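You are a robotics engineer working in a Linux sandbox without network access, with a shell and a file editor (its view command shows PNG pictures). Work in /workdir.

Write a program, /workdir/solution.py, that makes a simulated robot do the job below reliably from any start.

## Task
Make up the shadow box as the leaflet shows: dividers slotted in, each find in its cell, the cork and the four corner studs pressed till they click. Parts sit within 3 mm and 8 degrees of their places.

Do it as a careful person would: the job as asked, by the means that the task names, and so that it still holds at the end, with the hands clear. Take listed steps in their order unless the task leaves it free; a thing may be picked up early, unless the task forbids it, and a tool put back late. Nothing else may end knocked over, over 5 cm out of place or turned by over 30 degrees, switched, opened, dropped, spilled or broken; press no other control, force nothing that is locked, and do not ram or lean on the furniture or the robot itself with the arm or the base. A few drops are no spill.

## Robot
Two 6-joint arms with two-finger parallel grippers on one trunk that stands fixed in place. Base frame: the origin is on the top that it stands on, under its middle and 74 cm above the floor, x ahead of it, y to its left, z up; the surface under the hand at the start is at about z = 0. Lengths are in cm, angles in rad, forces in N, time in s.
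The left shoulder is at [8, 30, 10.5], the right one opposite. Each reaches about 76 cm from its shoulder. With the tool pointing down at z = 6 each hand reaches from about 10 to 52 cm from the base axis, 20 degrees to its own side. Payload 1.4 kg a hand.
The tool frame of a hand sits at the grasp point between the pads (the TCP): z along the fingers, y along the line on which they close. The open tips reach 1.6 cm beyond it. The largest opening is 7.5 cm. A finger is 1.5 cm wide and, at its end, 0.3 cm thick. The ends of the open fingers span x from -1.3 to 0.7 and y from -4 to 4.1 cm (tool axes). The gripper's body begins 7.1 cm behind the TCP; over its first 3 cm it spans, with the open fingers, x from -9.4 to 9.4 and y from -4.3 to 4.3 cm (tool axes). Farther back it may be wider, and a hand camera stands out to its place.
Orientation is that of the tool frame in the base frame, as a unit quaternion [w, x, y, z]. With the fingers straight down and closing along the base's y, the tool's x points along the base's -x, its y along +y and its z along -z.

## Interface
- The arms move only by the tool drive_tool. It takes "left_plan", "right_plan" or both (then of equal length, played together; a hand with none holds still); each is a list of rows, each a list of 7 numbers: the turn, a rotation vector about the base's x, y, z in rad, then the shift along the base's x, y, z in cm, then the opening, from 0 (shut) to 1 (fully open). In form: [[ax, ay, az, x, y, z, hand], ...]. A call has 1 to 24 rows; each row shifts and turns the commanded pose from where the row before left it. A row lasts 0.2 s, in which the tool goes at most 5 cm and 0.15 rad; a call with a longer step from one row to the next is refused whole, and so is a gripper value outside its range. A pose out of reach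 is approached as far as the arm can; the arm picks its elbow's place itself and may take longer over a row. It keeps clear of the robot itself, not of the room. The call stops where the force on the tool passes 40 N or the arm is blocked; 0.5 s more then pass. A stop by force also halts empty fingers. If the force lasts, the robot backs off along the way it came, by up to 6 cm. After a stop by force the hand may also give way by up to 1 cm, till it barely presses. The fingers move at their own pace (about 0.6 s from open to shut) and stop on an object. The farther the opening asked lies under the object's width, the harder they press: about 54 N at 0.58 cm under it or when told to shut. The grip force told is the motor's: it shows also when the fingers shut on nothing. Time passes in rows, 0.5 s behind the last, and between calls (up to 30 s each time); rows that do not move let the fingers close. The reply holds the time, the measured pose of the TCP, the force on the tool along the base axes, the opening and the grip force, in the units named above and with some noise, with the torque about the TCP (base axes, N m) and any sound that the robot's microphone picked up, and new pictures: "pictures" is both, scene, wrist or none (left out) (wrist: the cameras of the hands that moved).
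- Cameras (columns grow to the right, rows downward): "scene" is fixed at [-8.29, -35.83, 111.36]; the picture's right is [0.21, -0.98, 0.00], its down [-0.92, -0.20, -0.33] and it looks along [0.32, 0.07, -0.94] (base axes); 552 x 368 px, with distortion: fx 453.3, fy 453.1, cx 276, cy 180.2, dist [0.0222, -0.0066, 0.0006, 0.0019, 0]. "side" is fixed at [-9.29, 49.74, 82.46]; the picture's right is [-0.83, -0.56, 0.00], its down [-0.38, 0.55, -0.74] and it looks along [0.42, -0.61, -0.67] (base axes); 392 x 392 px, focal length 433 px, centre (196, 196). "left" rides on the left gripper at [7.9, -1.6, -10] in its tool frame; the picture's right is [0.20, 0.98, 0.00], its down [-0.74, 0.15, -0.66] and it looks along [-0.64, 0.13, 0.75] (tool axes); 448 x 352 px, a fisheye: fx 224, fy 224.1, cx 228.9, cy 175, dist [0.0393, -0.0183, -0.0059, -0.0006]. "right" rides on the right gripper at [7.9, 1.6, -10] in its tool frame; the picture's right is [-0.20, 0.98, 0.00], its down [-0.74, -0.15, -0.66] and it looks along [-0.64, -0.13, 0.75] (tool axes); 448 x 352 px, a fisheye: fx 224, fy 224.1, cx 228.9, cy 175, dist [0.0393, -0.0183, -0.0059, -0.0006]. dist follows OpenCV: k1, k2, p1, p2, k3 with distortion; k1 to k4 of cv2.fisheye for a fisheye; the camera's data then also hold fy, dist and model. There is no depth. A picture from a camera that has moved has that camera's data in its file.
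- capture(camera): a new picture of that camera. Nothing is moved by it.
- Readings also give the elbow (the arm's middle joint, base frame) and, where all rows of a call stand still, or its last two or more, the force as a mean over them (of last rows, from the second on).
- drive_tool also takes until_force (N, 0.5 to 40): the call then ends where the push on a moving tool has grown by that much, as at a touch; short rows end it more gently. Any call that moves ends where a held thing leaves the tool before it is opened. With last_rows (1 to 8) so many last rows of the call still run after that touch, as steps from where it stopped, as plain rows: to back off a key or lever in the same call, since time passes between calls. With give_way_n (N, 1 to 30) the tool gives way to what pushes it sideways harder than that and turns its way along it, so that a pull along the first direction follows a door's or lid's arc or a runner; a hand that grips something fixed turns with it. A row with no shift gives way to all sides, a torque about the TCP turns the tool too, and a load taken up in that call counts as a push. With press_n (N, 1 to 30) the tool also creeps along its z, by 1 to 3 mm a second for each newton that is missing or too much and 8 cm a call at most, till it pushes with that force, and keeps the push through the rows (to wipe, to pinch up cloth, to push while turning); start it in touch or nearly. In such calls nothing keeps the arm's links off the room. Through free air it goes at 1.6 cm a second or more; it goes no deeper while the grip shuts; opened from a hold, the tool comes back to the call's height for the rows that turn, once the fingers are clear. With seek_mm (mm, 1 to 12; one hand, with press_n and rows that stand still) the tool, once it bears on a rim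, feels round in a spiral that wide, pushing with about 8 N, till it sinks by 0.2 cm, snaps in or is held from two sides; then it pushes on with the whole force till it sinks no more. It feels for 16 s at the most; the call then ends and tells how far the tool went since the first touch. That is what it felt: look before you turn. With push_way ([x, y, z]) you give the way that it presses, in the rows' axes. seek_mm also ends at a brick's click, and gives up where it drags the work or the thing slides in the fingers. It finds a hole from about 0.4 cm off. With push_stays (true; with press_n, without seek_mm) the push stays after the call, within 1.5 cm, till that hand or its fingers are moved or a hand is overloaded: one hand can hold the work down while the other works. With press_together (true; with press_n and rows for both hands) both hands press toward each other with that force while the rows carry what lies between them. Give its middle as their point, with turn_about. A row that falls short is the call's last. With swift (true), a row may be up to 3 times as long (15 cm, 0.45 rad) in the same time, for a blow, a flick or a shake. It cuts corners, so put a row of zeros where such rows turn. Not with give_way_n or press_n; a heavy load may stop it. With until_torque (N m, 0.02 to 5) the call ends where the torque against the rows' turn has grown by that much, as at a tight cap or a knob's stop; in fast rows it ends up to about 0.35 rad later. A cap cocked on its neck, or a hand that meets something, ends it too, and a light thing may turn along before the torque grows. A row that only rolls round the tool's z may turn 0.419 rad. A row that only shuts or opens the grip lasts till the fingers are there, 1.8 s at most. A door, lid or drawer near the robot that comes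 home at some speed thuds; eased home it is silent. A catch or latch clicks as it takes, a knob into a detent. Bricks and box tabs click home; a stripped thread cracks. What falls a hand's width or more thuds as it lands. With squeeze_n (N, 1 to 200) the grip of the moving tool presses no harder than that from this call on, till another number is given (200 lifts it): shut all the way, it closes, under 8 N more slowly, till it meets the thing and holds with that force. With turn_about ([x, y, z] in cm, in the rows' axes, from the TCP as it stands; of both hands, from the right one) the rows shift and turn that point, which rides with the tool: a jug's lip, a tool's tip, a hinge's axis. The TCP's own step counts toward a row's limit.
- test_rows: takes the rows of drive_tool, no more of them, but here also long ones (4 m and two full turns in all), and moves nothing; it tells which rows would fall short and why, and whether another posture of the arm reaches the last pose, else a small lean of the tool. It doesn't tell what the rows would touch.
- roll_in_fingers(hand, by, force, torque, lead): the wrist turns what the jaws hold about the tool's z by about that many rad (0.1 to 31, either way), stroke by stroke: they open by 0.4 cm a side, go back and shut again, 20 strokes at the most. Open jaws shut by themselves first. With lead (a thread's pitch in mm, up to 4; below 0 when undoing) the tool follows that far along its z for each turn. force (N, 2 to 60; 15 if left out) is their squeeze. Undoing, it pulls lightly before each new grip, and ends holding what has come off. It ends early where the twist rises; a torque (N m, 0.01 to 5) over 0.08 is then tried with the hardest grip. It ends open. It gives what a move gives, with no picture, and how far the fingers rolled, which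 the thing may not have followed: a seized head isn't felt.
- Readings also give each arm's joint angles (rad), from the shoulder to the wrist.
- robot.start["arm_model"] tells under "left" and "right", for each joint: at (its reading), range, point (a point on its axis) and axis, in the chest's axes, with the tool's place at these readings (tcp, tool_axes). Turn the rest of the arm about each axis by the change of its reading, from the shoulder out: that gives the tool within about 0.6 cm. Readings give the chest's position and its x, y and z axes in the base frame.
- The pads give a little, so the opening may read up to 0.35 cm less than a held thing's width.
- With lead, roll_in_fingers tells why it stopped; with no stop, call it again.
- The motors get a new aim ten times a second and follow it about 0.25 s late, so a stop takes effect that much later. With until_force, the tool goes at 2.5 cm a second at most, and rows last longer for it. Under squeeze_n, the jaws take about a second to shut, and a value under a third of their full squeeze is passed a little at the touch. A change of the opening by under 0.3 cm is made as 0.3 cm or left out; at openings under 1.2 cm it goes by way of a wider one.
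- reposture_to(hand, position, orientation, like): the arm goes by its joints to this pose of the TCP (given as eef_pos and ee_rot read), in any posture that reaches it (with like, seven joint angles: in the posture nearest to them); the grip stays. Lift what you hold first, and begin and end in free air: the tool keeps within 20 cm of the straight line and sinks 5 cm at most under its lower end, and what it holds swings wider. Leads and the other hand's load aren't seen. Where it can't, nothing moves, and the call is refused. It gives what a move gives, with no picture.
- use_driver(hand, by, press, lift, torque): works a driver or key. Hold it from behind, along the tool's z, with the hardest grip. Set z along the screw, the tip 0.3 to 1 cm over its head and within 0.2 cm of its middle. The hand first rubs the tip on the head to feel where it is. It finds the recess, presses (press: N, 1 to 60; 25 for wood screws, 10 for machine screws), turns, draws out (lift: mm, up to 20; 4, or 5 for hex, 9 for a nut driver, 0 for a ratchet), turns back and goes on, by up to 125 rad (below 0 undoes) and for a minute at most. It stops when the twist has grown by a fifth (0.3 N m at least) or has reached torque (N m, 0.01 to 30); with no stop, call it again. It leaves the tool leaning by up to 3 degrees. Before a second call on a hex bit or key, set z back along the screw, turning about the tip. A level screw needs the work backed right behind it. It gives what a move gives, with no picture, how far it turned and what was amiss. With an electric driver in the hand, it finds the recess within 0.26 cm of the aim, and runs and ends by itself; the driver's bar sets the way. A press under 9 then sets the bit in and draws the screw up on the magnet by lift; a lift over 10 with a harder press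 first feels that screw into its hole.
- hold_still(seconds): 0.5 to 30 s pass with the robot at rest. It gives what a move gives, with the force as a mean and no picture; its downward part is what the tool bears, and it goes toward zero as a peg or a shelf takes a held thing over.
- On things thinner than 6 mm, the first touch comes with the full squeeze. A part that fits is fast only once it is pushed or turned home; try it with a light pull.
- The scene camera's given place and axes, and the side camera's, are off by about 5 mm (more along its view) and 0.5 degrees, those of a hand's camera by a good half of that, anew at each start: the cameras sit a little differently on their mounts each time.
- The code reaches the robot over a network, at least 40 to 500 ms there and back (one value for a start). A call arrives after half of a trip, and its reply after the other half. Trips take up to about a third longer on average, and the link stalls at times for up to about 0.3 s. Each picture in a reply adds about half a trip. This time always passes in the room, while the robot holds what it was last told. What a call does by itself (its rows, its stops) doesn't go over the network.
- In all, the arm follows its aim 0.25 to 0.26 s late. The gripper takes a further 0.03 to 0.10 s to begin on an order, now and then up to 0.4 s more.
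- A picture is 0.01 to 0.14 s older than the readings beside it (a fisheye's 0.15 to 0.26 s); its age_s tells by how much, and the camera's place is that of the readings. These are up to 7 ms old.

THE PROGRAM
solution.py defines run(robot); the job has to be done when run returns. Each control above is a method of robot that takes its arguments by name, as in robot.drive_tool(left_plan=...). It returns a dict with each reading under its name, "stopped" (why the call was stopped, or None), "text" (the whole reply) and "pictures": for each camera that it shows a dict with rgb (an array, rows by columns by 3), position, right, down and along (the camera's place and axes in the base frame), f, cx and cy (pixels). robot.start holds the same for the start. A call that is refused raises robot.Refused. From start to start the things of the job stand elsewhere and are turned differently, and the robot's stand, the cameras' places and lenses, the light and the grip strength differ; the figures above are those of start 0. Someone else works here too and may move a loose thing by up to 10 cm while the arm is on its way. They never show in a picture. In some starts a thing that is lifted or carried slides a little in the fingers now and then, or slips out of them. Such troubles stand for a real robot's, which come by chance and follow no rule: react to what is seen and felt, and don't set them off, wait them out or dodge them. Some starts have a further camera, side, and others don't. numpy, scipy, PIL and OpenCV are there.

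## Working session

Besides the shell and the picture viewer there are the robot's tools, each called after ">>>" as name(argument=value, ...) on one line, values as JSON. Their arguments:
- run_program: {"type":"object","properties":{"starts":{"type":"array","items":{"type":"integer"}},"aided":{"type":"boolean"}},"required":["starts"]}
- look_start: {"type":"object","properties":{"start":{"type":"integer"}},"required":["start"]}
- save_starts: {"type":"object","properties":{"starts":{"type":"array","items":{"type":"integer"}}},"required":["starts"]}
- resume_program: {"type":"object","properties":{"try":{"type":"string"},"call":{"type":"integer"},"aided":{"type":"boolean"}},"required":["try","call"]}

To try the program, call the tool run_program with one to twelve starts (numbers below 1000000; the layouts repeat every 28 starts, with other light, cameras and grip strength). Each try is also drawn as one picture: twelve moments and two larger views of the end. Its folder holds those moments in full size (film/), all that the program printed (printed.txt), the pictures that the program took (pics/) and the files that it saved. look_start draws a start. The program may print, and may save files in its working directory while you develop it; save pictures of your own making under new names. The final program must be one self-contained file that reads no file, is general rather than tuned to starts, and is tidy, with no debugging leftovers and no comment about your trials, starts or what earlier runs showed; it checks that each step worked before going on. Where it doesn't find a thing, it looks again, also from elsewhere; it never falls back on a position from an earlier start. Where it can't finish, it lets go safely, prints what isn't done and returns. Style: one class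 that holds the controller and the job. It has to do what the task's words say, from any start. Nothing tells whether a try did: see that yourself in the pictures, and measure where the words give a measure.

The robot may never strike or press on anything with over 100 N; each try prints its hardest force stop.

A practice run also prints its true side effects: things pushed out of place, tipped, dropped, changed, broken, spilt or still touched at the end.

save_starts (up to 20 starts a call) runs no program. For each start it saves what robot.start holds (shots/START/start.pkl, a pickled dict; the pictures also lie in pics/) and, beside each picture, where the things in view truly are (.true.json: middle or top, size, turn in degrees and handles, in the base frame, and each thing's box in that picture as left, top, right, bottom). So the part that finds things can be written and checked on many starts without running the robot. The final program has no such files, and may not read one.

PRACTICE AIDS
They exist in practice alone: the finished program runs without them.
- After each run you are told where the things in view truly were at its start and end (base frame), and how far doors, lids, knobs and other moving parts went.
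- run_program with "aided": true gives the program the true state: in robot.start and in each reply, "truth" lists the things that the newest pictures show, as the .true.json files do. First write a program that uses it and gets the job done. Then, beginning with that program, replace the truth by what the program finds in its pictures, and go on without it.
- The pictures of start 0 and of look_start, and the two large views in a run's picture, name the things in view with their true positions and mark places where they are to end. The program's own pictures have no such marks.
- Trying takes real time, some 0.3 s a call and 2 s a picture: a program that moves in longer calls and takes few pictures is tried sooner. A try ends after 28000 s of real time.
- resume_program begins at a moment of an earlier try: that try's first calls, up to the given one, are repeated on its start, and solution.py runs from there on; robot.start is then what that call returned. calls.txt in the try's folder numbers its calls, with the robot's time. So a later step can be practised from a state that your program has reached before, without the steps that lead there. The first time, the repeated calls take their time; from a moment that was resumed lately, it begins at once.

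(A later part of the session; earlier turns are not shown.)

View /workdir/runs/037_start246/film.png

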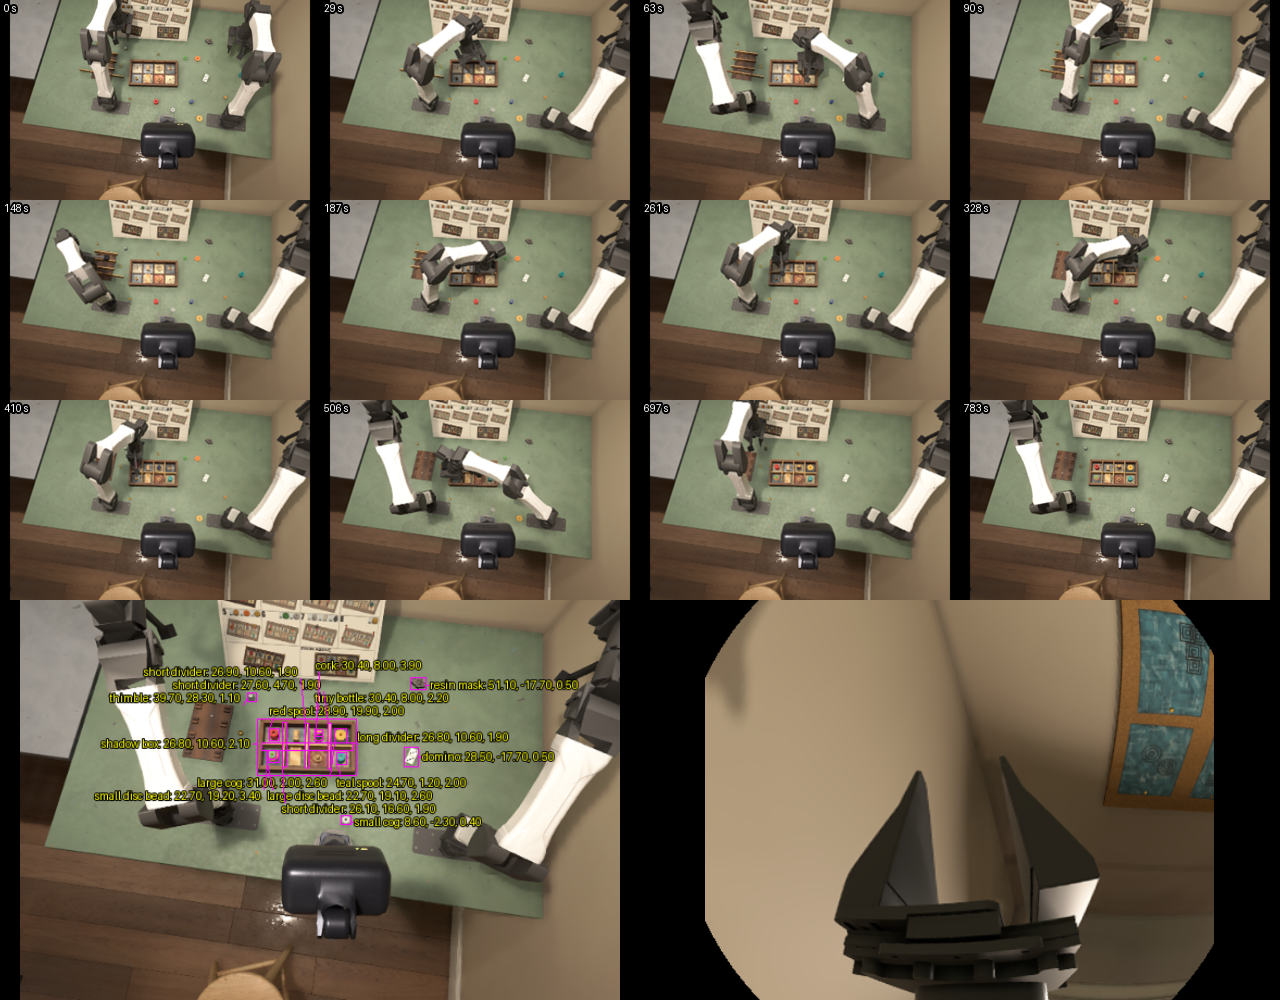

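```bash
cd /workdir; cat src/n_find.py src/o_plan.py
```

```text
    # ---- finding the parts

    def open_table(self, spots, margin):
        """Which spots (x, y) lie on the table, at least margin from its edge, the box, the leaflet and the robot."""
        points = np.c_[spots.reshape(-1, 2), np.zeros(spots.size // 2)]
        in_box = abs(apply(inverse(self.box()), points)[:, :2]) - (BOX_LENGTH, BOX_WIDTH)
        gaps = [norm(np.maximum(in_box, 0), axis=1) + np.minimum(in_box.max(1), 0), leaflet_gap(apply(inverse(self.leaflet), points)),
                *[distance - points[:, :2] @ (x, y) for x, y, distance in self.table], distance_to(FEET, points + (0, 0, 0.1))]
        return (np.min(gaps, 0) > margin).reshape(spots.shape[:-1])

    def ground(self, kind, where):
        """The height of what a part stands on there: the rack's plate or the table."""
        on_rack = distance_to(RACK, apply(inverse(self.rack) @ levelled(where, 0.25), kind.face * (1, 1, 0)))
        return PLATE * (kind.racked and np.mean(on_rack < 0) > 0.25)

    def is_vacant(self, part, where):
        """Whether nothing else is known to stand where a part would at this pose."""
        kind = part.kind
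        body = apply(where, kind.face * (1, 1, 0.5 if kind.racked else 0.3 / kind.height))
        return np.mean(self.gap_to_things(body, part) < 0.2) < 0.15

    def others_in(self, view, but=None):
        """The models that may hide something in a view, with their poses in the camera's axes."""
        return [(solid, inverse(view.camera) @ where) for solid, where in self.obstacles(but) if solid is not RACK and solid is not FEET]

    def measure(self, part, view, where, reach, turn, height_spread=0.15):
        """Fit a part that stands within reach of a pose, turned by up to turn. The rating goes from 0 to 1."""
        kind, expected = part.kind, inverse(view.camera) @ where
        others = [(solid, T) for solid, T in self.others_in(view, part)
                  if 1 < norm(T[:3, 3] - expected[:3, 3]) < solid.reach + kind.radius + 6]
        turn = min(turn, kind.period / 2)
        turns = np.linspace(-turn, turn, 2 * round(turn * kind.radius / 0.2) + 1)
        spread = [0.5, 0.5, height_spread, 0.008, 0.008, 0.1 if kind.period else 1e-4]
        starts = scan(view, kind.solid, expected, reach, turns if len(turns) > 1 else [0], 0.15, others)[:3]
        if kind.racked and norm(expected[:3, 3]) < 23:
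            starts += [start @ pose((x, 0, 0)) for start in starts[:1] for x in np.linspace(-0.75, 0.75, 10)]

        def rated(start):
            found = fit(view, kind.solid, start, spread, (2.5, 2, 2, 1.5), others=others)
            found.rating, found.place = found.share * looks_like(kind, view, found.pose), view.camera @ found.pose
            if not kind.racked and not self.in_box(where):
                found.rating *= stands_on_table(kind, view, found.pose, others)
                found.rating *= 1 if self.is_vacant(part, levelled(found.place)) else 0.5
            return found

        best = max(map(rated, starts), key=lambda found: found.rating, default=Record(rating=0.0, place=where))
        if kind.radius > 10 and best.rating:  # it looks alike from notch to notch
            rival = max((rated(best.pose @ pose((x, 0, 0))) for x in (-6, 6)), key=lambda found: found.rating * found.count)
            if rival.rating * rival.count > 1.15 * best.rating * best.count:
                return rival
        return best

    def sights_of(self, kind, where, views):
        """The views that show a part at this pose, the best first."""
        points = apply(where, np.c_[kind.around[::7], kind.around[::7, 0] * 0 + kind.height / 2])
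        rated = [(self.shows(view.camera, view, points).mean() ** 2 / norm(view.camera[:3, 3] - where[:3, 3]), view) for view in views]
        return [view for merit, view in sorted(rated, key=lambda pair: -pair[0]) if merit > 0.003]

    def rate_candidate(self, part, where, views):
        """The rating and the pose of a part near this pose, by the views that show it best."""
        kind = part.kind
        where = levelled(where, self.ground(kind, where))
        found = [self.measure(part, view, where, 1.2 + kind.radius / 8, np.pi if kind.radius < 3 else 0.05)
                 for view in self.sights_of(kind, where, views)[:3]]
        if not found:
            return 0.0, where
        best = max(found, key=lambda each: each.rating)
        agreeing = sum(each.rating for each in found if norm(each.place[:2, 3] - best.place[:2, 3]) < 1)
        return (best.rating + agreeing / len(found)) / 2 * (1.6 if kind.solid.drawn else 1), levelled(best.place, where[2, 3])

    def credit(self, where):
        """How far to believe in a part at this pose: the edges of the leaflet and of the robot's feet resemble some parts."""
        spot = where[None, :3, 3]
        return 1.0 if min(distance_to(FEET, spot), leaflet_gap(apply(inverse(self.leaflet), spot))) > 2 else 0.65

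    def assign(self, parts, rated):
        """Put the parts at the best of the rated poses that are free. Returns the least of their ratings."""
        ratings = []
        for part in parts:
            part.pose = None
        for rating, where in sorted(rated, key=lambda pair: -pair[0]):
            if len(ratings) < len(parts) and rating > GLIMPSED and self.is_vacant(parts[len(ratings)], where):
                parts[len(ratings)].pose = where
                ratings.append(rating)
        return ratings[-1] if len(ratings) == len(parts) else 0.0

    def search(self, parts, views, centre=None):
        """Look for these parts of one kind in the views, round a place or all over. Returns the least rating."""
        kind = parts[0].kind
        if centre is None:
            grid = np.stack(np.meshgrid(np.arange(-12, 76, 0.3), np.arange(-86, 86, 0.3), indexing="ij"), -1)
        else:
            steps = np.arange(-13 - kind.radius, 13 + kind.radius, 0.3)
            grid = np.stack(np.meshgrid(steps, steps, indexing="ij"), -1) + centre[:2, 3]
        allowed = self.open_table(grid, 0)
        for wrong_kind, spot in self.mirages:
            allowed &= (wrong_kind is not kind) | (norm(grid - spot, axis=2) > 1.5)
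        tried, rated, least = [], [], 0.0
        for some in [views] + [views[i::4] for i in range(4) if len(views) > max(i, 1)]:
            for where in find_candidates(kind, some, grid, allowed, 2 * len(parts) + 3):
                if all(norm(where[:2, 3] - other[:2, 3]) > 1 for other in tried):
                    tried.append(where)
                    self.assign(parts, [])
                    rating, place = self.rate_candidate(parts[0], where, views)
                    rated.append((rating * self.credit(place), place))
                    least = self.assign(parts, rated)
                    if least > 0.72 and len(tried) > 2 * len(parts) - 1:
                        return least
            if least > 0.62:
                break
        return least

    def take_stock(self, views):
        """Find every loose part whose place isn't known."""
        for kind in sorted(KINDS, key=lambda each: -each.radius):
            wanted = [part for part in self.parts if part.kind is kind and self.place_of(part) is None]
            if wanted:
                self.search(wanted, views)

    # ---- planning

    def stance(self, hand, part, where, grip):
        """The best way for the hand to stand at a part at this pose, spun as the part allows, or None.

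        The hand comes from straight above or, where the robot's body is in the way, slantwise along the fingers' width.
        """
        kind, in_box, options = part.kind, self.in_box(where), []
        blank = self.blank_view(hand, grip.width) if in_box else None
        for spin in kind.spins:
            T = where @ spin @ grip.pose
            low = self.angles_for(hand, raised(T, -0.3))
            slack = guard_gap(low, grip.width + 1.3) if joint_margin(low) > 0.04 else -1
            for lead in (0, 3, -3) if slack > -0.5 else ():
                lift = np.array([lead * T[1, 1], -lead * T[0, 1], CARRY_HEIGHT - where[2, 3]])
                high = self.angles_for(hand, shifted(T, lift + (0, 0, 0.3)))
                margin = min(joint_margin(low), joint_margin(high))
                least = min(slack, guard_gap(high, grip.width + 1.3)) if margin > 0.04 else -1
                if least > -0.5:
                    cost = 0.06 / margin + 0.15 * low[5] ** 2 + 0.5 * (low[4] - np.pi / 2) ** 2 + 3 * max(0.0, 1.5 - least) ** 2
                    cost += 0.1 * abs(lead) + sum(price for side, q, price in self.shunned
                                                  if side == hand and norm(q - low) < (0.15 if price == UNREACHABLE else 0.3))
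                    if in_box:
                        cost += 0.3 / (0.03 + self.shows(T @ self.mount(hand), blank, apply(self.box(), CELL_POINTS)).mean())
                    options.append(Record(cost=cost, spin=spin, low=T, lift=lift, ends=(low, high), way_in=[low], tight=least < 1.5))
                if in_box or kind.racked or self.held or least > 1.2 or (margin <= 0.04 and slack > 3):
                    break
        best = None
        for option in sorted(options, key=lambda each: each.cost):
            if option.cost > (best.cost if best else UNREACHABLE):
                break
            gaps = np.min([self.clearances(hand, q, PARKED, loaded=False) for q in option.ends], 0)
            if (gaps > LEAST_ROOM).all():
                self.fit_fingers(option, part, grip, in_box)
                option.cost += max(0.0, 1.5 - gaps.min()) + np.maximum(0.2 - gaps, 0) @ (0, 6, 2, 0, 0)
                option.cost += 0 if in_box else 3 * self.hidden_share(hand, option.low, kind, where)
                if kind.pressed and in_box:
                    give = self.give(hand, option.ends[0])
                    room = guard_gap(option.ends[0] - 22 * give, grip.width)
                    option.way_in.append(option.ends[0] - 18 * give)
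                    option.cost += 25 * max(0.0, 18 * norm(give) - 0.2) + 3 * max(0.0, 0.5 - room) ** 2
                    option.cost += 5 * (norm(option.low[:2, 2]) > np.sin(25 * DEG))
                best = cheapest([best, option.cost < UNREACHABLE and option])
        return best

    def fit_fingers(self, stance, part, grip, in_box):
        """Give a stance the opening that best keeps the fingers off other things, and add what that costs."""
        choices, least = [], -0.15 if self.held else 0.05 if in_box else 0.2
        for spare, price in ((2.0, 3 * stance.tight), (1.3, 0.2), (0.8, 0.6)):
            fingers = apply(stance.low, finger_cloud(grip.width + spare))
            if stance.lift[:2].any():
                fingers = np.vstack([fingers + stance.lift * share for share in (0, 0.2, 0.4)])
            gap = self.gap_to_things(fingers, part).min()
            choices.append((price + 3 * max(0.0, 0.45 - gap) if gap > least else UNREACHABLE, grip.width + spare))
            if gap > 0.45 and price < 1:
                break
        stance.cost, stance.opening = stance.cost + min(choices)[0], min(choices)[1]

    def hidden_share(self, hand, T, kind, where):
        """How much of a part the box hides from the camera of a tool at this pose."""
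        back = inverse(self.box())
        return hides(BOX, (back @ T @ self.mount(hand))[:3, 3], apply(back @ where, kind.face[::3] * (1, 1, 0.7))).mean()

    def known_stance(self, hand, part, where, grip):
        key = hand, id(part), where.tobytes(), id(grip)
        if key not in self.stances:
            self.stances[key] = self.stance(hand, part, where, grip)
        return self.stances[key]

    def plans_between(self, part, source, targets, hands=HANDS):
        """The best plan that takes a part from the source pose to one of the target poses with one hand, or None."""
        best = None
        for grip in GRIPS[part.kind.name]:
            if best and best.cost < grip.price + 1.5:
                break
            for hand in hands:
                pick = self.known_stance(hand, part, source, grip)
                if pick and not (best and best.cost < grip.price + pick.cost + 0.3):
                    for index, target in enumerate(targets):
                        put = self.known_stance(hand, part, target, grip)
                        best = cheapest([best, put and Record(
                            cost=grip.price + pick.cost + put.cost, part=part, hand=hand, pick=pick, width=grip.width,
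                            grip=pick.spin @ grip.pose, index=index, target=target, seat=None)])
        return best

    def free_seats(self, kind):
        return [seat for seat in kind.goals if not any(part.seat is seat for part in self.parts)]

    def direct_plan(self, part, source):
        seats = self.free_seats(part.kind)
        plan = self.plans_between(part, source, [self.box() @ seat for seat in seats])
        if plan:
            plan.seat = seats[plan.index]
        return plan

    def free_spots(self, part):
        """Spots (x, y) on the table with room for the part and the fingers."""
        spots = GRID[::2, ::2].reshape(-1, 2)
        spots = spots[self.open_table(spots, part.kind.radius + 2.5)]
        return spots[self.gap_to_things(np.c_[spots, np.full(len(spots), 0.25)], part) > min(5.9, part.kind.radius + 2.5)]

    def room_round(self, part, where):
        """About how far a part at this pose on the table would be from other things."""
        return self.gap_to_things(apply(raised(where, 0.25), part.kind.face * (1, 1, 0)), part).min() - 0.3

    def relay_plan(self, part):
        """A plan that sets a part down on the table where it can be taken on to its seat, or None."""
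        kind, seat, spots = part.kind, self.box() @ self.free_seats(part.kind)[0], self.free_spots(part)
        options, plans = [], []
        for first in HANDS:
            for second in HANDS:
                ends = ((first, part.pose), (second, seat))
                reaches = [norm(where[:2, 3] - SHOULDER[hand][:2]) for hand, where in ends]
                strain = sum((norm(spots - SHOULDER[hand][:2], axis=1) - np.clip(reach, 28, 40)) ** 2 / 30
                             + (np.maximum(reach - 42, 0) / 4) ** 2 for (hand, _), reach in zip(ends, reaches))
                options += [(strain[i], first, spots[i]) for i in np.argsort(strain)[:12] if max(reaches) < 68]
        for _, hand, spot in sorted(options, key=lambda option: option[0]):
            for yaw in np.arange(0, kind.period, np.pi / 4) if kind.period > 1 else [0]:
                where = flat_pose(*spot, yaw)
                plan = self.room_round(part, where) > 1.7 and self.plans_between(part, part.pose, [where], [hand])
                onward = plan and self.direct_plan(part, where)
                if onward:
                    plan.cost += onward.cost + 1
                    plans.append(plan)
            if len(plans) > 8 or any(plan.cost < 7 for plan in plans):
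                break
        return cheapest(plans)

    def shove_plan(self, part):
        """The best plan to push a flat part to where it can be gripped, with the fingers nearly shut, or None."""
        kind, plans = part.kind, []
        unspun = Record(kind=Record(**{**vars(kind), "spins": kind.spins[:1]}))
        pushes = [(hand, Record(width=0.0, pose=hold_pose(kind, (0, -kind.radius - 1.5, 0, yaw), lean)))
                  for hand in HANDS for yaw in np.arange(4) * np.pi / 2 for lean in LEANS]
        for heading in np.arange(12) * np.pi / 6:
            track = flat_pose(*part.pose[:2, 3], heading)
            lane = [shifted(part.pose, track[:3, 0] * length) for length in np.linspace(1, SHOVE, 4)]
            clear = min(self.room_round(part, where) for where in lane) > 0.3 and self.open_table(lane[-1][:2, 3], kind.radius + 1)
            onward = clear and self.plans_between(part, lane[-1], lane[-1:])
            for hand, grip in pushes if onward else ():
                stance = self.stance(hand, unspun, track, grip)
                way = [stance and self.angles_for(hand, shifted(stance.low, track[:3, 0] * length))
                       for length in np.linspace(2, SHOVE + 1, 3)]
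                if all(joint_margin(q) > 0.04 and guard_gap(q, stance.opening) > 0.3
                       and (self.clearances(hand, q, PARKED) > LEAST_ROOM).all() for q in way):
                    stance.way_in += way
                    plans.append(Record(cost=stance.cost + onward.cost / 2, hand=hand, stance=stance, way=track[:3, 0]))
        return cheapest(plans)

    def plan_for(self, parts):
        """The best next move for one of these parts of one kind."""
        self.stances.clear()
        plan = cheapest(self.direct_plan(part, part.pose) for part in parts)
        return plan if plan and plan.cost < 7 else cheapest([plan, *map(self.relay_plan, parts)])
```

```bash
cd /workdir; cat src/p_pick.py src/r_work.py
```

```text
    # ---- picking up

    def hover(self, hand, stance, grip=None):
        """Go above a stance and take a picture; None where the arm doesn't get there."""
        self.park(OTHER[hand])
        view = self.look_from(hand, self.angles_for(hand, shifted(stance.low, stance.lift)), grip, stance.way_in)
        if view is None and (self.held is None or self.holding()):
            self.shun(hand, stance, UNREACHABLE)
        return view

    def shun(self, hand, stance, price):
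        """Make a stance that didn't work, and those like it, dearer."""
        self.shunned.append((hand, stance.ends[0], price))

    def approach(self, parts):
        """Plan the next move for one of these parts and go above it. Returns the plan with a picture, or None."""
        for _ in range(10):
            plan = self.plan_for(parts)
            if plan is None:
                break
            plan.view = self.hover(plan.hand, plan.pick, plan.pick.opening)
            if plan.view:
                return plan
        return None

    def sight(self, part, view):
        """Measure in a near view where a part and its neighbours stand.

        Returns how much higher than reckoned the part seems to stand, or None where it doesn't show.
        """
        height = None
        for each in self.parts:
            kind, expected = each.kind, each.pose
            if expected is not None and norm(expected[:2, 3] - part.pose[:2, 3]) < (0.1 if kind.racked else 7):
                on_table = not kind.racked and not self.in_box(expected)
                found = self.measure(each, view, expected, 2.0, 0.08 if kind.racked else np.pi, 0.6 if on_table else 0.15)
                twins = [other.pose for other in self.parts if other.kind is kind and other is not each and other.pose is not None]
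                if found.rating > FOUND and all(norm(twin[:2, 3] - found.place[:2, 3]) > 1 for twin in twins):
                    each.pose = levelled(found.place, (found.place if kind.racked else expected)[2, 3])
                    height = found.place[2, 3] - each.pose[2, 3] if each is part else height
        return height

    def feel_table(self, hand, T):
        """Let the fingers or what they hold down on the table, expected at tool pose T. Returns how much higher it lies, or None."""
        if not self.settle(hand, raised(T, 1.1), 0.3):
            return None
        for depth in (0.55, 1.0, 1.45, 1.9, 2.35):
            moved = self.glide(hand, raised(T, -depth), step=0.5, still=1, picture=True)
            height, borne = self.tool(hand)[2, 3] - T[2, 3], self.reply[hand + "_force"][2] > 2
            if height + depth > (0.3 if borne or depth > 1 else 0.85) or not moved:
                return height if moved or height < 0.3 else None
        return None

    def rise(self, hand, lead=(0, 0), **options):
        """Go up, and aside by lead, till the fingers and what they hold are clear of what lies on the table."""
        T, height = shifted(self.tool(hand), (*lead, 0)), CARRY_HEIGHT
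        lowest = (T @ self.held.pose)[2, 3] if self.held else apply(T, TIP_CORNERS)[:, 2].min()
        while lowest < height and joint_margin(self.angles_for(hand, raised(T, height - lowest))) < 0.01:
            T = shifted(T, np.r_[SHOULDER[hand][:2] - T[:2, 3], 0] * 0.01)
            height -= 0.05
        options = {"step": 1.6, **options}
        if lowest >= height or self.glide(hand, raised(T, height - lowest), **options):
            return True
        away = T[:2, 3] - min([(0, 0), *[SHOULDER[side][:2] for side in HANDS]], key=lambda foot: norm(T[:2, 3] - foot))
        return not self.reply["stopped"] and self.glide(hand, shifted(T, (*away * 2.5 / norm(away), height - lowest)), **options)

    def pick_up(self, plan):
        """From above the plan's part, take it in the fingers and lift it. Tells whether it is held."""
        hand, part, kind, planned = plan.hand, plan.part, plan.part.kind, plan.part.pose
        height = self.sight(part, plan.view)
        if height is None:
            self.shun(hand, plan.pick, 1)
            self.look_again(part, plan.view)
            return False
        where = part.pose = min((part.pose @ spin for spin in kind.spins), key=lambda T: abs(offset(planned, T)[5]))
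        if self.gap_to_things(apply(where @ plan.grip, finger_cloud(plan.pick.opening)), part).min() < 0.1 - 0.1 * self.in_box(where) \
                or (abs(offset(planned, where)) > (1.5, 1.5, 1, 1, 1, 0.2)).any():
            return False
        where = self.straddle(plan, raised(where, height))
        if where is not None and self.settle(hand, where @ plan.grip, 0.1, upright=1):
            if self.close_on(plan, where):
                part.pose, part.misses = None, 0
                self.rise(hand, plan.pick.lift[:2], step=0.9 if kind.racked else 1.6, still=1, picture=True)
                if self.holding():
                    self.fit_held(self.look(hand))
                return self.holding()
            self.mistrust(part)
        self.shun(hand, plan.pick, 2)
        self.drive(hand, grip=plan.pick.opening)
        self.rise(hand, plan.pick.lift[:2])
        return False

    def straddle(self, plan, where):
        """Bring the open fingers down beside a part seen at this pose. Returns its pose as felt and seen there, or None."""
        hand, part, kind = plan.hand, plan.part, plan.part.kind
        by_touch = not kind.racked and not self.in_box(where)
        if by_touch:
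            height = self.feel_table(hand, raised(where @ plan.grip, -kind.band[0]))
            if height is None:
                return None
            sight = plan.view.camera[:3, 3] - where[:3, 3]
            where = shifted(where, height * sight / sight[2])
        elif not self.settle(hand, raised(where @ plan.grip, 0.3), 0.15):
            return None
        found = self.measure(part, self.look(hand), where, 0.6 + 0.4 * by_touch, 0.05, 0.02 if by_touch else 0.1)
        if found.rating > GLIMPSED:
            where = levelled(found.place, (where if by_touch else found.place)[2, 3])
        between = abs(offset(self.tool(hand), where @ plan.grip)[1]) < (plan.pick.opening - plan.width) / 2 + 0.25
        return where if between and (found.rating > GLIMPSED or by_touch) else None

    def close_on(self, plan, where):
        """Shut the fingers on a part at this pose. Tells whether they hold something of its width."""
        hand, kind = plan.hand, plan.part.kind
        self.drive(hand, grip=0, still=2, squeeze_n=200 if kind.pressed or kind.racked else 25)
        ideal = inverse(plan.grip)
        shift = (inverse(self.tool(hand)) @ where)[:3, 3] - ideal[:3, 3]
        self.held = Record(part=plan.part, hand=hand, width=plan.width, pose=shifted(ideal, shift * (1, 0, 1)), doubt=0.0, taps=0)
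        self.clicked = None
        if not self.holding():
            self.held = None
        return self.held is not None

    def holding(self):
        width, opening = self.held.width, self.reply[self.held.hand + "_opening"]
        return max(0.1, width - 0.55) < opening < width + 0.3

    def shove(self, part):
        """Push a flat part out of a corner where no grip reaches it. Tells whether that was done."""
        planned = part.pose
        if planned is None or part.kind.height > 1 or self.in_box(planned) or self.plans_between(part, planned, [planned]):
            return False
        plan = self.shove_plan(part)
        view = plan and self.hover(plan.hand, plan.stance, plan.stance.opening)
        height = self.sight(part, view) if view else None
        if height is None:
            return False
        T = shifted(plan.stance.low, part.pose[:3, 3] - planned[:3, 3] + (0, 0, height))
        height = self.feel_table(plan.hand, raised(T, -part.kind.band[0]))
        if height is not None:
            T = raised(T, height + 0.3 - part.kind.band[0])
            for length, step in ((0, 1), (SHOVE + 1, 0.6), (SHOVE, 1)):
                self.glide(plan.hand, shifted(T, plan.way * length), step=step, still=1)
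            part.pose = shifted(part.pose, plan.way * SHOVE)
        self.rise(plan.hand)
        return height is not None

    def lose(self):
        """Give up the part in the fingers, which has slipped out, and look for it below them."""
        hand, part = self.held.hand, self.held.part
        part.pose, self.held = levelled(self.tool(hand) @ self.held.pose), None
        self.rise(hand)
        self.drive(hand, grip=FULL_OPENING, still=2, squeeze_n=200, picture=True)
        self.look_again(part, self.look(hand))

    def mistrust(self, part):
        """Note that a part couldn't be taken where it was seen. The third time, hold that to be something else."""
        part.misses += 1
        if part.misses >= 3 and part.pose is not None and not self.in_box(part.pose):
            self.mirages.append((part.kind, part.pose[:2, 3]))
            part.pose, part.misses = None, 0

    def look_again(self, part, view):
        """Find a part that isn't where it was expected: in this view, then in new ones round that place."""
        expected = part.pose
        if self.search([part], [view], expected) < FOUND and not self.search([part], [view, *self.sweep(expected)], expected):
            self.mirages.append((part.kind, expected[:2, 3]))
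            self.search([part], self.views)

    def look_everywhere(self, kind):
        """Picture the table anew. Look afresh for the parts of this kind, and for others that don't show where they were."""
        self.views = self.sweep() or self.views
        for part in self.parts:
            if part.pose is not None and not self.in_box(part.pose):
                if part.kind is kind or self.rate_candidate(part, part.pose, self.views)[0] < GLIMPSED:
                    part.pose = None
        self.take_stock(self.views)

    # ---- the job

    def check_seat(self, part, view, box):
        """Whether a picture, in which the box has this pose, shows a part in its seat."""
        kind, expected = part.kind, inverse(view.camera) @ box @ part.seat
        spread = [0.2, 0.2, 0.05, 0.03, 0.03, 0.1 if kind.period else 1e-4]
        starts = [expected @ flat_pose(0, 0, kind.period * share) for share in ((0, -0.3, 0.3) if 0 < kind.period < 1 else (0,))]
        found = max((fit(view, kind.solid, expected, spread, (4, 3, 2, 1.5), start, self.others_in(view, part)) for start in starts),
                    key=lambda each: each.share)
        upper = pose((0, 0, 0.6 * kind.height))
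        miss = offset(expected @ upper, found.pose @ upper)
        rating = found.share * (0.5 + 0.5 * looks_like(kind, view, found.pose))
        part.tilted = kind.shallow and abs(miss[3]) > 0.028  # one end lies on the rim of its recess
        return rating > 0.55 and norm(miss[:2]) < 0.27 and abs(miss[5]) < 0.11

    def inspect(self, parts, hand):
        """Check by sight that parts sit in their seats, from several places if need be.

        A part that shows elsewhere counts as loose again.
        """
        def outlooks():
            yield self.look(hand)
            for side in (hand, OTHER[hand]):
                self.park(OTHER[side])
                yield from filter(None, (self.look_from(side, q, FULL_OPENING) for q in self.box_views(side, 4)))

        views = []
        for view in outlooks():
            views.append(view)
            box = self.sight_box(view)
            for part in parts:
                part.confirmed = box is not None and self.check_seat(part, view, box)
            parts = [part for part in parts if not part.confirmed]
            if not parts:
                break
        for part in parts:
            seat, part.seat = part.seat, None
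            if self.search([part], views, self.box() @ seat) < FOUND + 0.1:
                part.pose = None if part.kind.racked else self.find_astray(part, self.box() @ seat, views)
                part.seat = seat if part.pose is None else None

    def find_astray(self, part, seat, views):
        """The pose of a part that two views show askew on its seat or beside it; else None."""
        found = [self.measure(part, view, seat, 2.5, np.pi) for view in self.sights_of(part.kind, seat, views)[:4]]
        places = [each.place for each in sorted(found, key=lambda each: -each.rating) if each.rating > FOUND]
        if sum(norm(place[:2, 3] - places[0][:2, 3]) < 0.4 for place in places) < 2:
            return None
        miss = min((abs(offset(seat @ spin, places[0])) for spin in part.kind.spins), key=lambda each: each[5])
        return levelled(places[0], seat[2, 3]) if norm(miss[:2]) > 0.35 or miss[5] > 0.12 else None

    def regrip(self, part, higher):
        """Take a seated part in the fingers, this much higher than usual, in a stance not used for that yet. Tells whether it is held."""
        self.stances.clear()
        expected = self.place_of(part)
        plan = self.plans_between(part, expected, [expected])
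        view = plan and self.hover(plan.hand, plan.pick, plan.pick.opening)
        box = self.sight_box(view) if view else None
        if box is None or norm(offset(expected, box @ part.seat)[:2]) > 1.5:
            return False
        self.shun(plan.hand, plan.pick, 10)
        where = raised(box @ part.seat, higher)
        if self.settle(plan.hand, where @ plan.grip, 0.12, upright=1) and self.close_on(plan, where):
            self.held.opening = plan.pick.opening
            return True
        self.drive(plan.hand, grip=plan.pick.opening)
        self.rise(plan.hand)
        return False

    def mend(self, part):
        """Press a part on again that hasn't clicked. Lift a divider or the domino out, once, that isn't seen to sit right."""
        kind = part.kind
        for _ in range(5 * (part.seat is not None)):
            amiss = part.tilted or ((kind.racked or kind.shallow) and not part.confirmed)
            if amiss and not part.lifted and self.regrip(part, 0.4 if kind.racked else 0.1):
                part.seat, part.lifted = None, True
                self.rise(self.held.hand, step=0.9)
                if kind.racked:
                    self.square_up()
                return
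            if not part.home and self.regrip(part, 0.25):
                self.press(self.tool(self.held.hand))
                self.let_go(self.held.opening)
                part.home = bool(self.clicked)

    def install(self, kind):
        """Put all parts of a kind in their seats. Tells whether they are."""
        for _ in range(9 + 3 * len(kind.goals)):
            parts = [part for part in self.parts if part.kind is kind and part.seat is None]
            if not parts:
                return True
            plan = self.approach([part for part in parts if part.pose is not None])
            if plan is None:
                if not any(self.shove(part) for part in parts):
                    for part in parts:
                        self.mistrust(part)
                    self.shunned.clear()
                    self.look_everywhere(kind)
            elif self.pick_up(plan):
                if plan.seat is None:
                    self.set_down(plan.target)
                elif self.deliver(plan.seat):
                    self.inspect([plan.part], plan.hand)
                    self.mend(plan.part)
            if self.held and self.holding() and not self.set_down() and self.holding():
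                return False
            if self.held:
                self.lose()
        return all(part.seat is not None for part in self.parts if part.kind is kind)

    def make_up(self):
        """Take the leaflet's steps in their order, as far as they work, and look the result over."""
        self.survey()
        for _ in range(2):
            if not all(self.install(kind) for kind in KINDS):
                return
            uppermost = {part.seat[:2].tobytes(): part for part in self.parts}
            self.inspect(list(uppermost.values()), min(HANDS, key=lambda hand: self.reading(hand)[2, 3]))
            if all(part.seat is not None for part in self.parts):
                return

    def wind_up(self):
        """Lower what is still held till it rests, let go of it, and take the hands away."""
        if self.held:
            hand = self.held.hand
            for _ in range(40):
                before = self.tool(hand)
                if not self.glide(hand, raised(before, -0.8), step=0.4, still=1) or self.tool(hand)[2, 3] > before[2, 3] - 0.2:
                    break
            self.let_go(self.held.width + 1.5)
        for hand in sorted(HANDS, key=lambda side: self.reading(side)[2, 3]) if self.table is not None else ():
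            self.rise(hand)
            self.park(hand)

    def report(self):
        missing = [part.kind.name for part in self.parts if part.seat is None]
        unseen = [part.kind.name for part in self.parts if part.seat is not None and not part.confirmed]
        loose = [part.kind.name for part in self.parts if part.seat is not None and not part.home]
        for names, fault in ((missing, "Not done, not in the box:"), (unseen, "Put in, but not seen to sit right:"),
                             (loose, "Put on, but not heard to click:")):
            if names:
                print(fault, ", ".join(names))
        if not (missing or unseen or loose):
            print("The shadow box is made up.")


def run(robot):
    job = ShadowBoxJob(robot)
    for stage in (job.make_up, job.wind_up):
        try:
            stage()
        except (robot.Refused, ArithmeticError, LookupError, TypeError, ValueError) as error:
            print("Had to stop:", repr(error))
    job.report()
```

View /workdir/runs/037_start244/film.png

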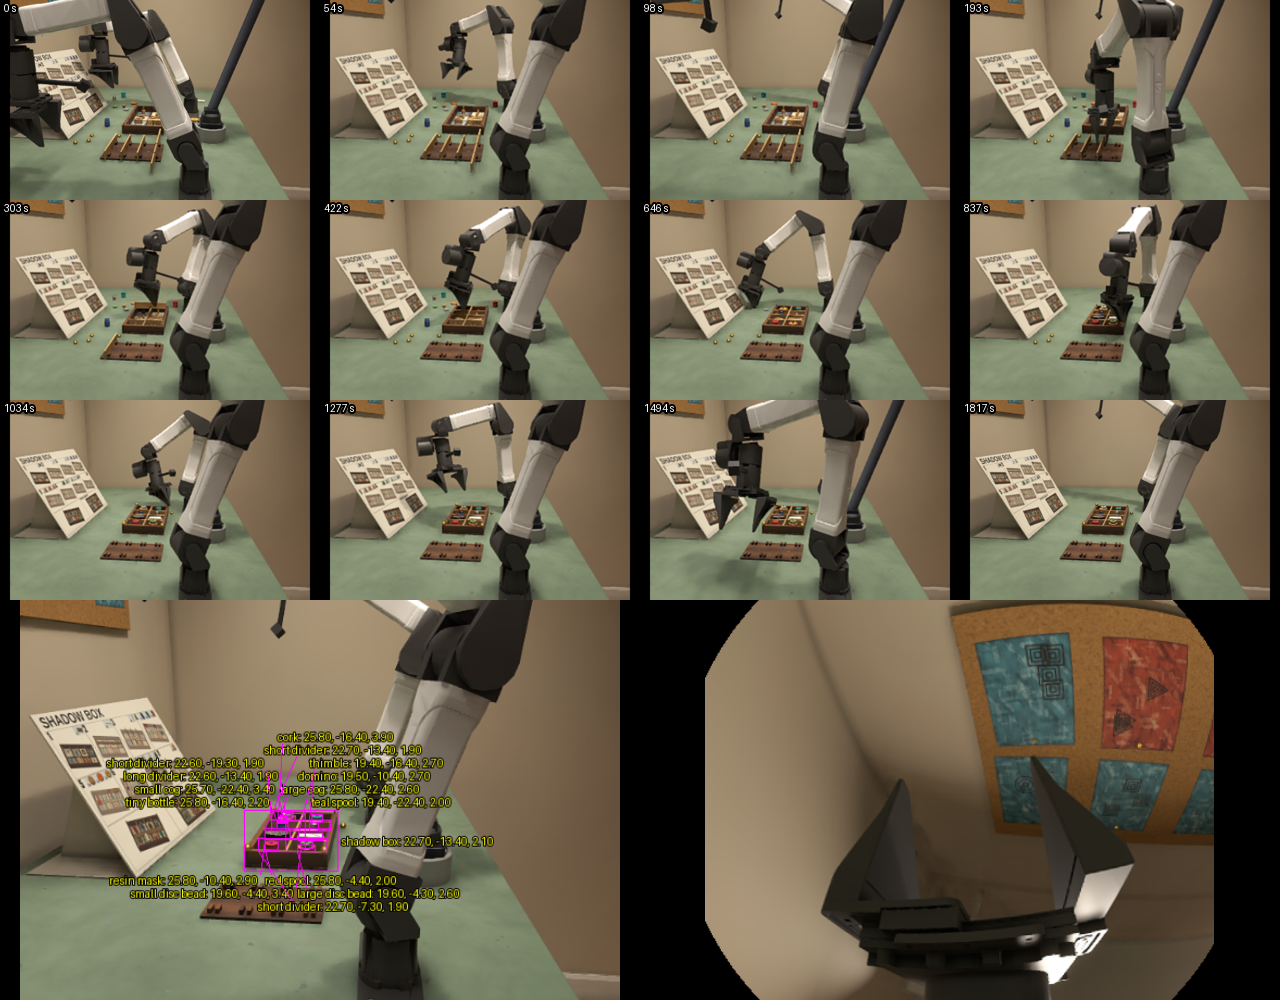

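```bash
cd /workdir; cat tools/sol_full.py tools/devjob.py tools/lg.sh; sed -n 1,60p tools/replay.py; ls runs/037_start246 runs/037_start246/pics | head -20; tail -25 runs/037_start246/calls.txt | cut -c1-200
```

```text
import sys; sys.path.insert(0,'/workdir/tools')
from devjob import *
import resource,traceback
def run(robot):
    job=Dev(Rec(robot)); job.patience=12; job.limit=2200; job.log(SOURCE)
    for stage in (job.make_up,job.wind_up):
        try: stage()
        except Abort: print('aborted'); job.patience=999
        except Exception as e: job.log('EXC',traceback.format_exc()); print('EXC',repr(e)[:100])
    m=[p.kind.name for p in job.parts if p.seat is None]; print('missing',len(m),m[:1],'unseen',[p.kind.name for p in job.parts if p.seat is not None and not p.confirmed],'loose',[p.kind.name for p in job.parts if p.seat is not None and not p.home])
    u=resource.getrusage(resource.RUSAGE_SELF); job.log('cpu',u.ru_utime,'mem',u.ru_maxrss)
# logging subclass for practice runs
from dev import *
def f(a,n=2): return '['+' '.join(f'%.{n}f'%x for x in np.ravel(a))+']'
class Dev(ShadowBoxJob):
    target=None
    def log(s,*a):
        with open('log.txt','a') as o: print(f"#{s.robot.n} t{s.reply['time']:.0f}",*a,file=o)
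    def snap(s,name):
        d={k:v for k,v in s.__dict__.items() if k not in('robot','views','reply','lastbox','stances')}
        d['parts']=[Record(**{**vars(p),'kind':Record(name=p.kind.name)}) for p in s.parts]
        if s.held: d['held']=Record(**{**vars(s.held),'part':[i for i,p in enumerate(s.parts) if p is s.held.part][0]})
        pickle.dump(d,open(f'snap_{s.robot.n}_{name}.pkl','wb'))
    def drive(s,hand,*a,**k):
        ok=super().drive(hand,*a,**k)
        extra=[l for l in s.reply['text'].split('\n') if not l.startswith(('left_','right_','chest','time','left joints','right joints','stops so far'))]
        if not ok or extra: s.log('drive',ok,s.reply['stopped'],extra)
        return ok
    def ms(s,hand):
        if not(s.held and s.target is not None and s.seen is not None): return ''
        T=s.tool(hand); P=T@s.held.pose; G=s.seen@s.target; d=flat_pose(0,0,-yaw_of(T))[:3,:3]@(P[:3,3]-G[:3,3])
        return 'miss '+f(d)+' %.0f'%(offset(G,P)[5]*1e3)
    def settle(s,hand,T,tol,*a,**k):
        n=s.robot.n; ok=super().settle(hand,T,tol,*a,**k); h=s.tool(hand)
        s.log(' settle',ok,'n',s.robot.n-n,'err',f(h[:3,3]-T[:3,3]),s.ms(hand)); return ok
    def glide(s,hand,T,push=0,**k):
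        ok=super().glide(hand,T,push,**k); s.log(' glide',sys._getframe(1).f_code.co_name,push or '','err',f(s.tool(hand)[:3,3]-T[:3,3]),'F',f(s.reply[hand+'_force'],0),s.ms(hand)); return ok
    def calibrate(s,close):
        ok=super().calibrate(close); s.log('calibrate',ok,len(close),f(s.state[BOX_STATE])); return ok
    def take_stock(s,views):
        super().take_stock(views); s.log('STOCK missing',[p.kind.name for p in s.parts if s.place_of(p) is None]); s.snap('stock')
    def plan_for(s,parts):
        p=super().plan_for(parts); s.snap('plan')
        s.log('PLAN',*( (p.part.kind.name,p.hand,'lean %.0f'%(np.arcsin(norm(p.grip[:2,2]))/DEG),'hold %.1f'%apply(inverse(p.pick.spin)@p.grip,(0,0,1.2))[0] if p.part.kind.racked else '','cost %.1f'%p.cost,'w%.1f/%.1f lead %.0f gap %.1f'%(p.width,p.pick.opening,norm(p.pick.lift[:2]),min(guard_gap(q,p.pick.opening) for q in p.pick.ends)),'from',f(p.part.pose[:2,3],0),'to',f(p.target[:2,3],0),'relay' if p.seat is None else '') if p else [None])); return p
    def measure(s,part,view,where,*a,**k):
        r=super().measure(part,view,where,*a,**k)
        if sys._getframe(1).f_code.co_name in('sight','pick_up'): s.log(' measure',part.kind.name,'%.2f'%r.rating,f(offset(where,r.place)[[0,1,2,5]]))
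        return r
    def feel_table(s,hand,T):
        h=super().feel_table(hand,T); s.log(' table',h and round(h,2)); return h
    def close_on(s,plan,where):
        ok=super().close_on(plan,where); s.log(' close',ok,s.reply[plan.hand+'_opening'],s.reply[plan.hand+'_finger_force'],f(offset(inverse(plan.grip),s.held.pose)[:3]) if ok else ''); s.snap('close'); return ok
    def match_held(s,*a):
        r=super().match_held(*a); s.merits.append(r.merit); return r
    def fit_held(s,view):
        s.merits=[]; b=s.held.pose; ok=super().fit_held(view); s.log(' held merit',' '.join('%.2f'%m for m in s.merits),f(s.held.pose[:3,3]-b[:3,3]),f(offset(b,s.held.pose)[3:]*1e3,0),'SLID' if s.held.doubt else '',s.ms(view.hand))
        s.pic(view,'held',[(s.held.part.kind.solid,inverse(s.mount(view.hand))@s.held.pose,())]); return ok
    def bear_on(s,e):
        super().bear_on(e); s.log(' BLOCKED excess %.2f'%e,s.ms(s.held.hand))
    def fit_box(s,view,others=(),**k):
        r=super().fit_box(view,others,**k)
        if sys._getframe(1).f_code.co_name=='fitted':
            o=offset(s.box(),s.camera(view.hand,view.q)@r.pose); s.log(' box share %.2f n %d'%(r.share,r.count),f(o[:3]),f(o[3:]*1e3,0)); s.lastbox=(s.filled_box(),r.pose,others)
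        return r
    def sight_box(s,view):
        s.seen=super().sight_box(view); return s.seen
    def pic(s,view,name,items):
        with open('fits.pkl','ab') as o: pickle.dump((s.robot.n,name,view.hand,view.gripper,items+[getattr(s,'lastbox',None)]),o)
    def check_seat(s,part,view,box):
        kind, expected = part.kind, inverse(view.camera) @ box @ part.seat
        c=fit(view, kind.solid, expected, [0.2, 0.2, 0.05, 0.03, 0.03, 0.1 if kind.period else 1e-4], (4, 3, 2, 1.5), others=s.others_in(view, part)); m=offset(expected,c.pose)
        ok=super().check_seat(part,view,box)
        s.log('SEATED' if ok else 'UNSEEN',part.kind.name,'rating %.2f share %.2f n %d'%(c.share*(.5+.5*looks_like(kind,view,c.pose)),c.share,c.count),f(m[:3]),f(m[3:]*1e3,0))
        s.pic(view,'seated',[(part.kind.solid,c.pose,())])
        return ok
    def inspect(s,parts,hand):
        if len(parts)>1: s.log('FINAL'); s.snap('final')
        super().inspect(parts,hand)
        for p in parts:
            if not p.confirmed: s.log('MISPLACED',p.kind.name,p.pose is not None and f(p.pose[:3,3]))
    def wiggle(s,r):
        super().wiggle(r); s.log(' WIGGLE',sys._getframe(1).f_code.co_name,s.ms(s.held.hand))
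    def insert(s):
        s.target=s.held.seat; ok=super().insert(); s.log('insert',ok,s.ms(s.held.hand)); s.target=None; return ok
    def pick_up(s,plan):
        ok=super().pick_up(plan); s.log('pick',ok); return ok
for _n in 'lose look_again look_everywhere set_down square_up find_box_again deliver fasten anchor regrip shove mistrust'.split():
    def _w(s,*a,_n=_n,**k):
        if _n not in('deliver','fasten'): s.log(_n.upper())
        r=getattr(ShadowBoxJob,_n)(s,*a,**k)
        if _n!='deliver' or not r: s.log(' ',_n,'->',r,s.clicked if _n=='fasten' else '')
        return r
    setattr(Dev,_n,_w)
class Abort(Exception): pass
_old=Dev.log
def _log(s,*a):
    _old(s,*a)
    if a and a[0] in ('LOSE','LOOK_EVERYWHERE','SET_DOWN','LOOK_AGAIN','FIND_BOX_AGAIN','SQUARE_UP'):
        s.troubles=getattr(s,'troubles',0)+1
        if s.troubles>getattr(s,'patience',99): raise Abort()
    if a and str(a[0]).startswith('PLAN') and s.reply['time']>getattr(s,'limit',1e9): raise Abort()
Dev.log=_log
#!/bin/bash
# lg.sh RUN from to
awk -v a=$2 -v b=$3 '{n=substr($1,2)+0; if (n>=a && n<=b) print}' /workdir/runs/$1/log.txt | cut -c1-${4:-130}
# helpers to look at recorded runs with the job's state from the snapshots
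from dev import *
import glob,re
def snaps(run): return sorted((int(re.search(r'snap_(\d+)',f).group(1)),f) for f in glob.glob(f'/workdir/runs/{run}/snap_*'))
_C={}
def calls_of(run):
    if run not in _C: _C.clear(); _C[run]=calls(f'/workdir/runs/{run}/calls.pkl')
    return _C[run]
def job_at(run,n,after=False):
    C=calls_of(run); S=snaps(run); f=([f for m,f in S if m>=n] or [S[-1][1]])[0] if after else [f for m,f in S if m<n][-1]
    job=ShadowBoxJob(Record(start=C[0][2])); d=pickle.load(open(f,'rb')); job.__dict__.update(d)
    for p in job.parts:
        k=[k for k in KINDS if k.name==p.kind.name][0]
        if p.seat is not None: p.seat=min(k.goals,key=lambda g:norm(g[:2,3]-p.seat[:2,3]))
        p.kind=k
    if job.held and isinstance(job.held.part,int): job.held.part=job.parts[job.held.part]
    return job
def view_at(job,run,n):
    C=calls_of(run); m=n
    while 'time' not in C[m][2]: m-=1
    job.reply=C[m][2]
    while not C[n][2].get('pictures'): n-=1
    name,p=list(C[n][2]['pictures'].items())[0]; return job.view_of(name,p)
def log_of(run):
    out=[]; kind=hand=None
    for l in open(f'/workdir/runs/{run}/log.txt'):
        m=re.match(r'#(\d+) t\d+ +(.*)',l)
        if not m: continue
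        p=re.match(r'PLAN (.*) (left|right) lean',m.group(2))
        if p: kind=[k for k in KINDS if k.name==p.group(1)][0]; hand=p.group(2)
        out.append((int(m.group(1)),m.group(2),kind,hand))
    return out
def fits_of(run): return calls(f'/workdir/runs/{run}/fits.pkl')
runs/037_start246:
calls.txt
film
film.png
pics
printed.txt
solution.py

runs/037_start246/pics:
000_left.json
000_left.png
000_right.json
000_right.png
000_scene.json
000_scene.png
000_side.json
000_side.png
005_left.json
005_left.png
007_left.json
411 730.4 s test_rows
412 733.1 s drive_tool
413 737.0 s drive_tool
414 737.2 s test_rows
415 739.1 s drive_tool
416 740.7 s test_rows
417 743.2 s drive_tool
418 743.5 s test_rows
419 745.3 s drive_tool
420 749.2 s drive_tool
421 749.4 s test_rows
422 752.6 s drive_tool
423 753.7 s test_rows
424 757.2 s drive_tool
425 757.6 s test_rows
426 760.3 s drive_tool
427 764.3 s drive_tool
428 764.6 s test_rows
429 770.1 s drive_tool
430 771.3 s test_rows
431 775.2 s drive_tool
432 775.5 s test_rows
433 777.2 s drive_tool
434 779.4 s test_rows
435 782.9 s drive_tool
```

```bash
cd /workdir; cp tools/sol_full.py solution.py
```

```text
(no output)
```

>>> run_program(starts=[244,246])

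```text
start 244: the program ran to its end; ended at 963 s after 558 calls; force stops 0; side effects: none; picture: runs/038_start244/film.png
truly, at the start (base frame, cm): shadow box middle [22.7, -13.4, 2.1], turned -90.0 degrees; teal spool middle [41.2, -52.2, 1.4], turned 143.0 degrees; tiny bottle middle [37.2, -7.4, 1.6], turned -112.0 degrees; large cog middle [4.6, -17.1, 0.4], turned -90.0 degrees; small cog middle [34.5, -28.3, 0.4], turned 12.0 degrees; large disc bead middle [33.1, -39.1, 0.4], turned -67.0 degrees; small disc bead middle [40.6, -32.3, 0.4], turned -123.0 degrees; domino middle [0.7, -46.7, 0.5], turned 76.0 degrees; resin mask middle [21.1, -33.0, 0.5], turned -41.0 degrees; thimble middle [44.7, -46.5, 1.1], turned -39.0 degrees; long divider middle [16.5, 13.3, 1.8], turned -90.0 degrees; short divider middle [21.0, 13.3, 1.8], turned -90.0 degrees; short divider middle [25.5, 13.3, 1.8], turned -90.0 degrees; short divider middle [30.0, 13.3, 1.8], turned -90.0 degrees; cork middle [36.4, -32.6, 0.7], turned -121.0 degrees; corner stud middle [30.3, 2.4, 0.5], turned -65.0 degrees
truly, at the end (base frame, cm): shadow box middle [22.7, -13.4, 2.1], turned -90.0 degrees; red spool middle [25.9, -4.5, 2.0], turned 73.0 degrees; teal spool middle [19.5, -22.4, 2.0], turned 100.0 degrees; tiny bottle middle [25.9, -16.4, 2.2], turned -67.0 degrees; large cog middle [25.9, -22.5, 2.6], turned -166.0 degrees; small cog middle [25.8, -22.5, 3.4], turned 57.0 degrees; large disc bead middle [19.6, -4.4, 2.6], turned 38.0 degrees; small disc bead middle [19.6, -4.4, 3.4], turned -65.0 degrees; domino middle [19.6, -10.5, 2.7], turned -90.0 degrees; resin mask middle [25.9, -10.5, 2.9], turned -91.0 degrees; thimble middle [19.5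, -16.5, 2.7], turned -72.0 degrees; long divider middle [22.7, -13.4, 1.9], turned -90.0 degrees; short divider middle [22.8, -7.4, 1.9], turned 0.0 degrees; short divider middle [22.7, -19.5, 1.9], turned 180.0 degrees; short divider middle [22.7, -13.4, 1.9], turned 179.0 degrees; cork middle [25.9, -16.4, 3.9], turned -106.0 degrees
missing 0 [] unseen [] loose []

start 246: the program ran to its end; ended at 945 s after 500 calls; force stops 0; side effects: none; picture: runs/038_start246/film.png
truly, at the start (base frame, cm): shadow box middle [26.8, 10.6, 2.1], turned -83.0 degrees; red spool middle [11.4, 7.0, 1.4], turned -118.0 degrees; teal spool middle [32.9, -36.4, 1.4], turned 57.0 degrees; tiny bottle middle [14.0, -11.3, 1.6], turned 66.0 degrees; large cog middle [6.1, -16.3, 0.4], turned 26.0 degrees; small cog middle [8.6, -2.3, 0.4], turned -68.0 degrees; large disc bead middle [39.5, -12.3, 0.4], turned -75.0 degrees; small disc bead middle [38.9, -5.5, 0.4], turned -48.0 degrees; domino middle [28.5, -17.7, 0.5], turned -109.0 degrees; resin mask middle [51.1, -17.7, 0.5], turned -22.0 degrees; thimble middle [39.7, 28.3, 1.1], turned -112.0 degrees; long divider middle [22.7, 38.3, 1.8], turned -92.0 degrees; short divider middle [26.0, 38.3, 1.8], turned -90.0 degrees; short divider middle [30.5, 38.3, 1.8], turned -90.0 degrees; short divider middle [35.0, 38.3, 1.8], turned -90.0 degrees; cork middle [19.0, -28.6, 0.7], turned 74.0 degrees
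truly, at the end (base frame, cm): shadow box middle [26.8, 10.6, 2.1], turned -83.0 degrees; red spool middle [28.9, 19.9, 2.0], turned -33.0 degrees; teal spool middle [24.8, 1.2, 2.0], turned 78.0 degrees; tiny bottle middle [30.3, 8.0, 2.2], turned -31.0 degrees; large cog middle [31.1, 2.0, 2.6], turned -82.0 degrees; small cog middle [31.0, 2.0, 3.4], turned -154.0 degrees; large disc bead middle [22.7, 19.1, 2.6], turned -8.0 degrees; small disc bead middle [22.7, 19.1, 3.4], turned -11.0 degrees; domino middle [23.4, 13.2, 2.7], turned -83.0 degrees; resin mask middle [29.7, 13.9, 2.9], turned -83.0 degrees; thimble middle [24.1, 7.3, 2.7], turned -136.0 degrees; long divider middle [26.9, 10.6, 1.9], turned 96.0 degrees; short divider middle [27.6, 4.7, 1.9], turned -173.0 degrees; short divider middle [26.2, 16.6, 1.9], turned -174.0 degrees; short divider middle [26.9, 10.6, 1.9], turned -173.0 degrees; cork middle [30.3, 8.0, 3.9], turned 171.0 degrees
missing 0 [] unseen [] loose []
```

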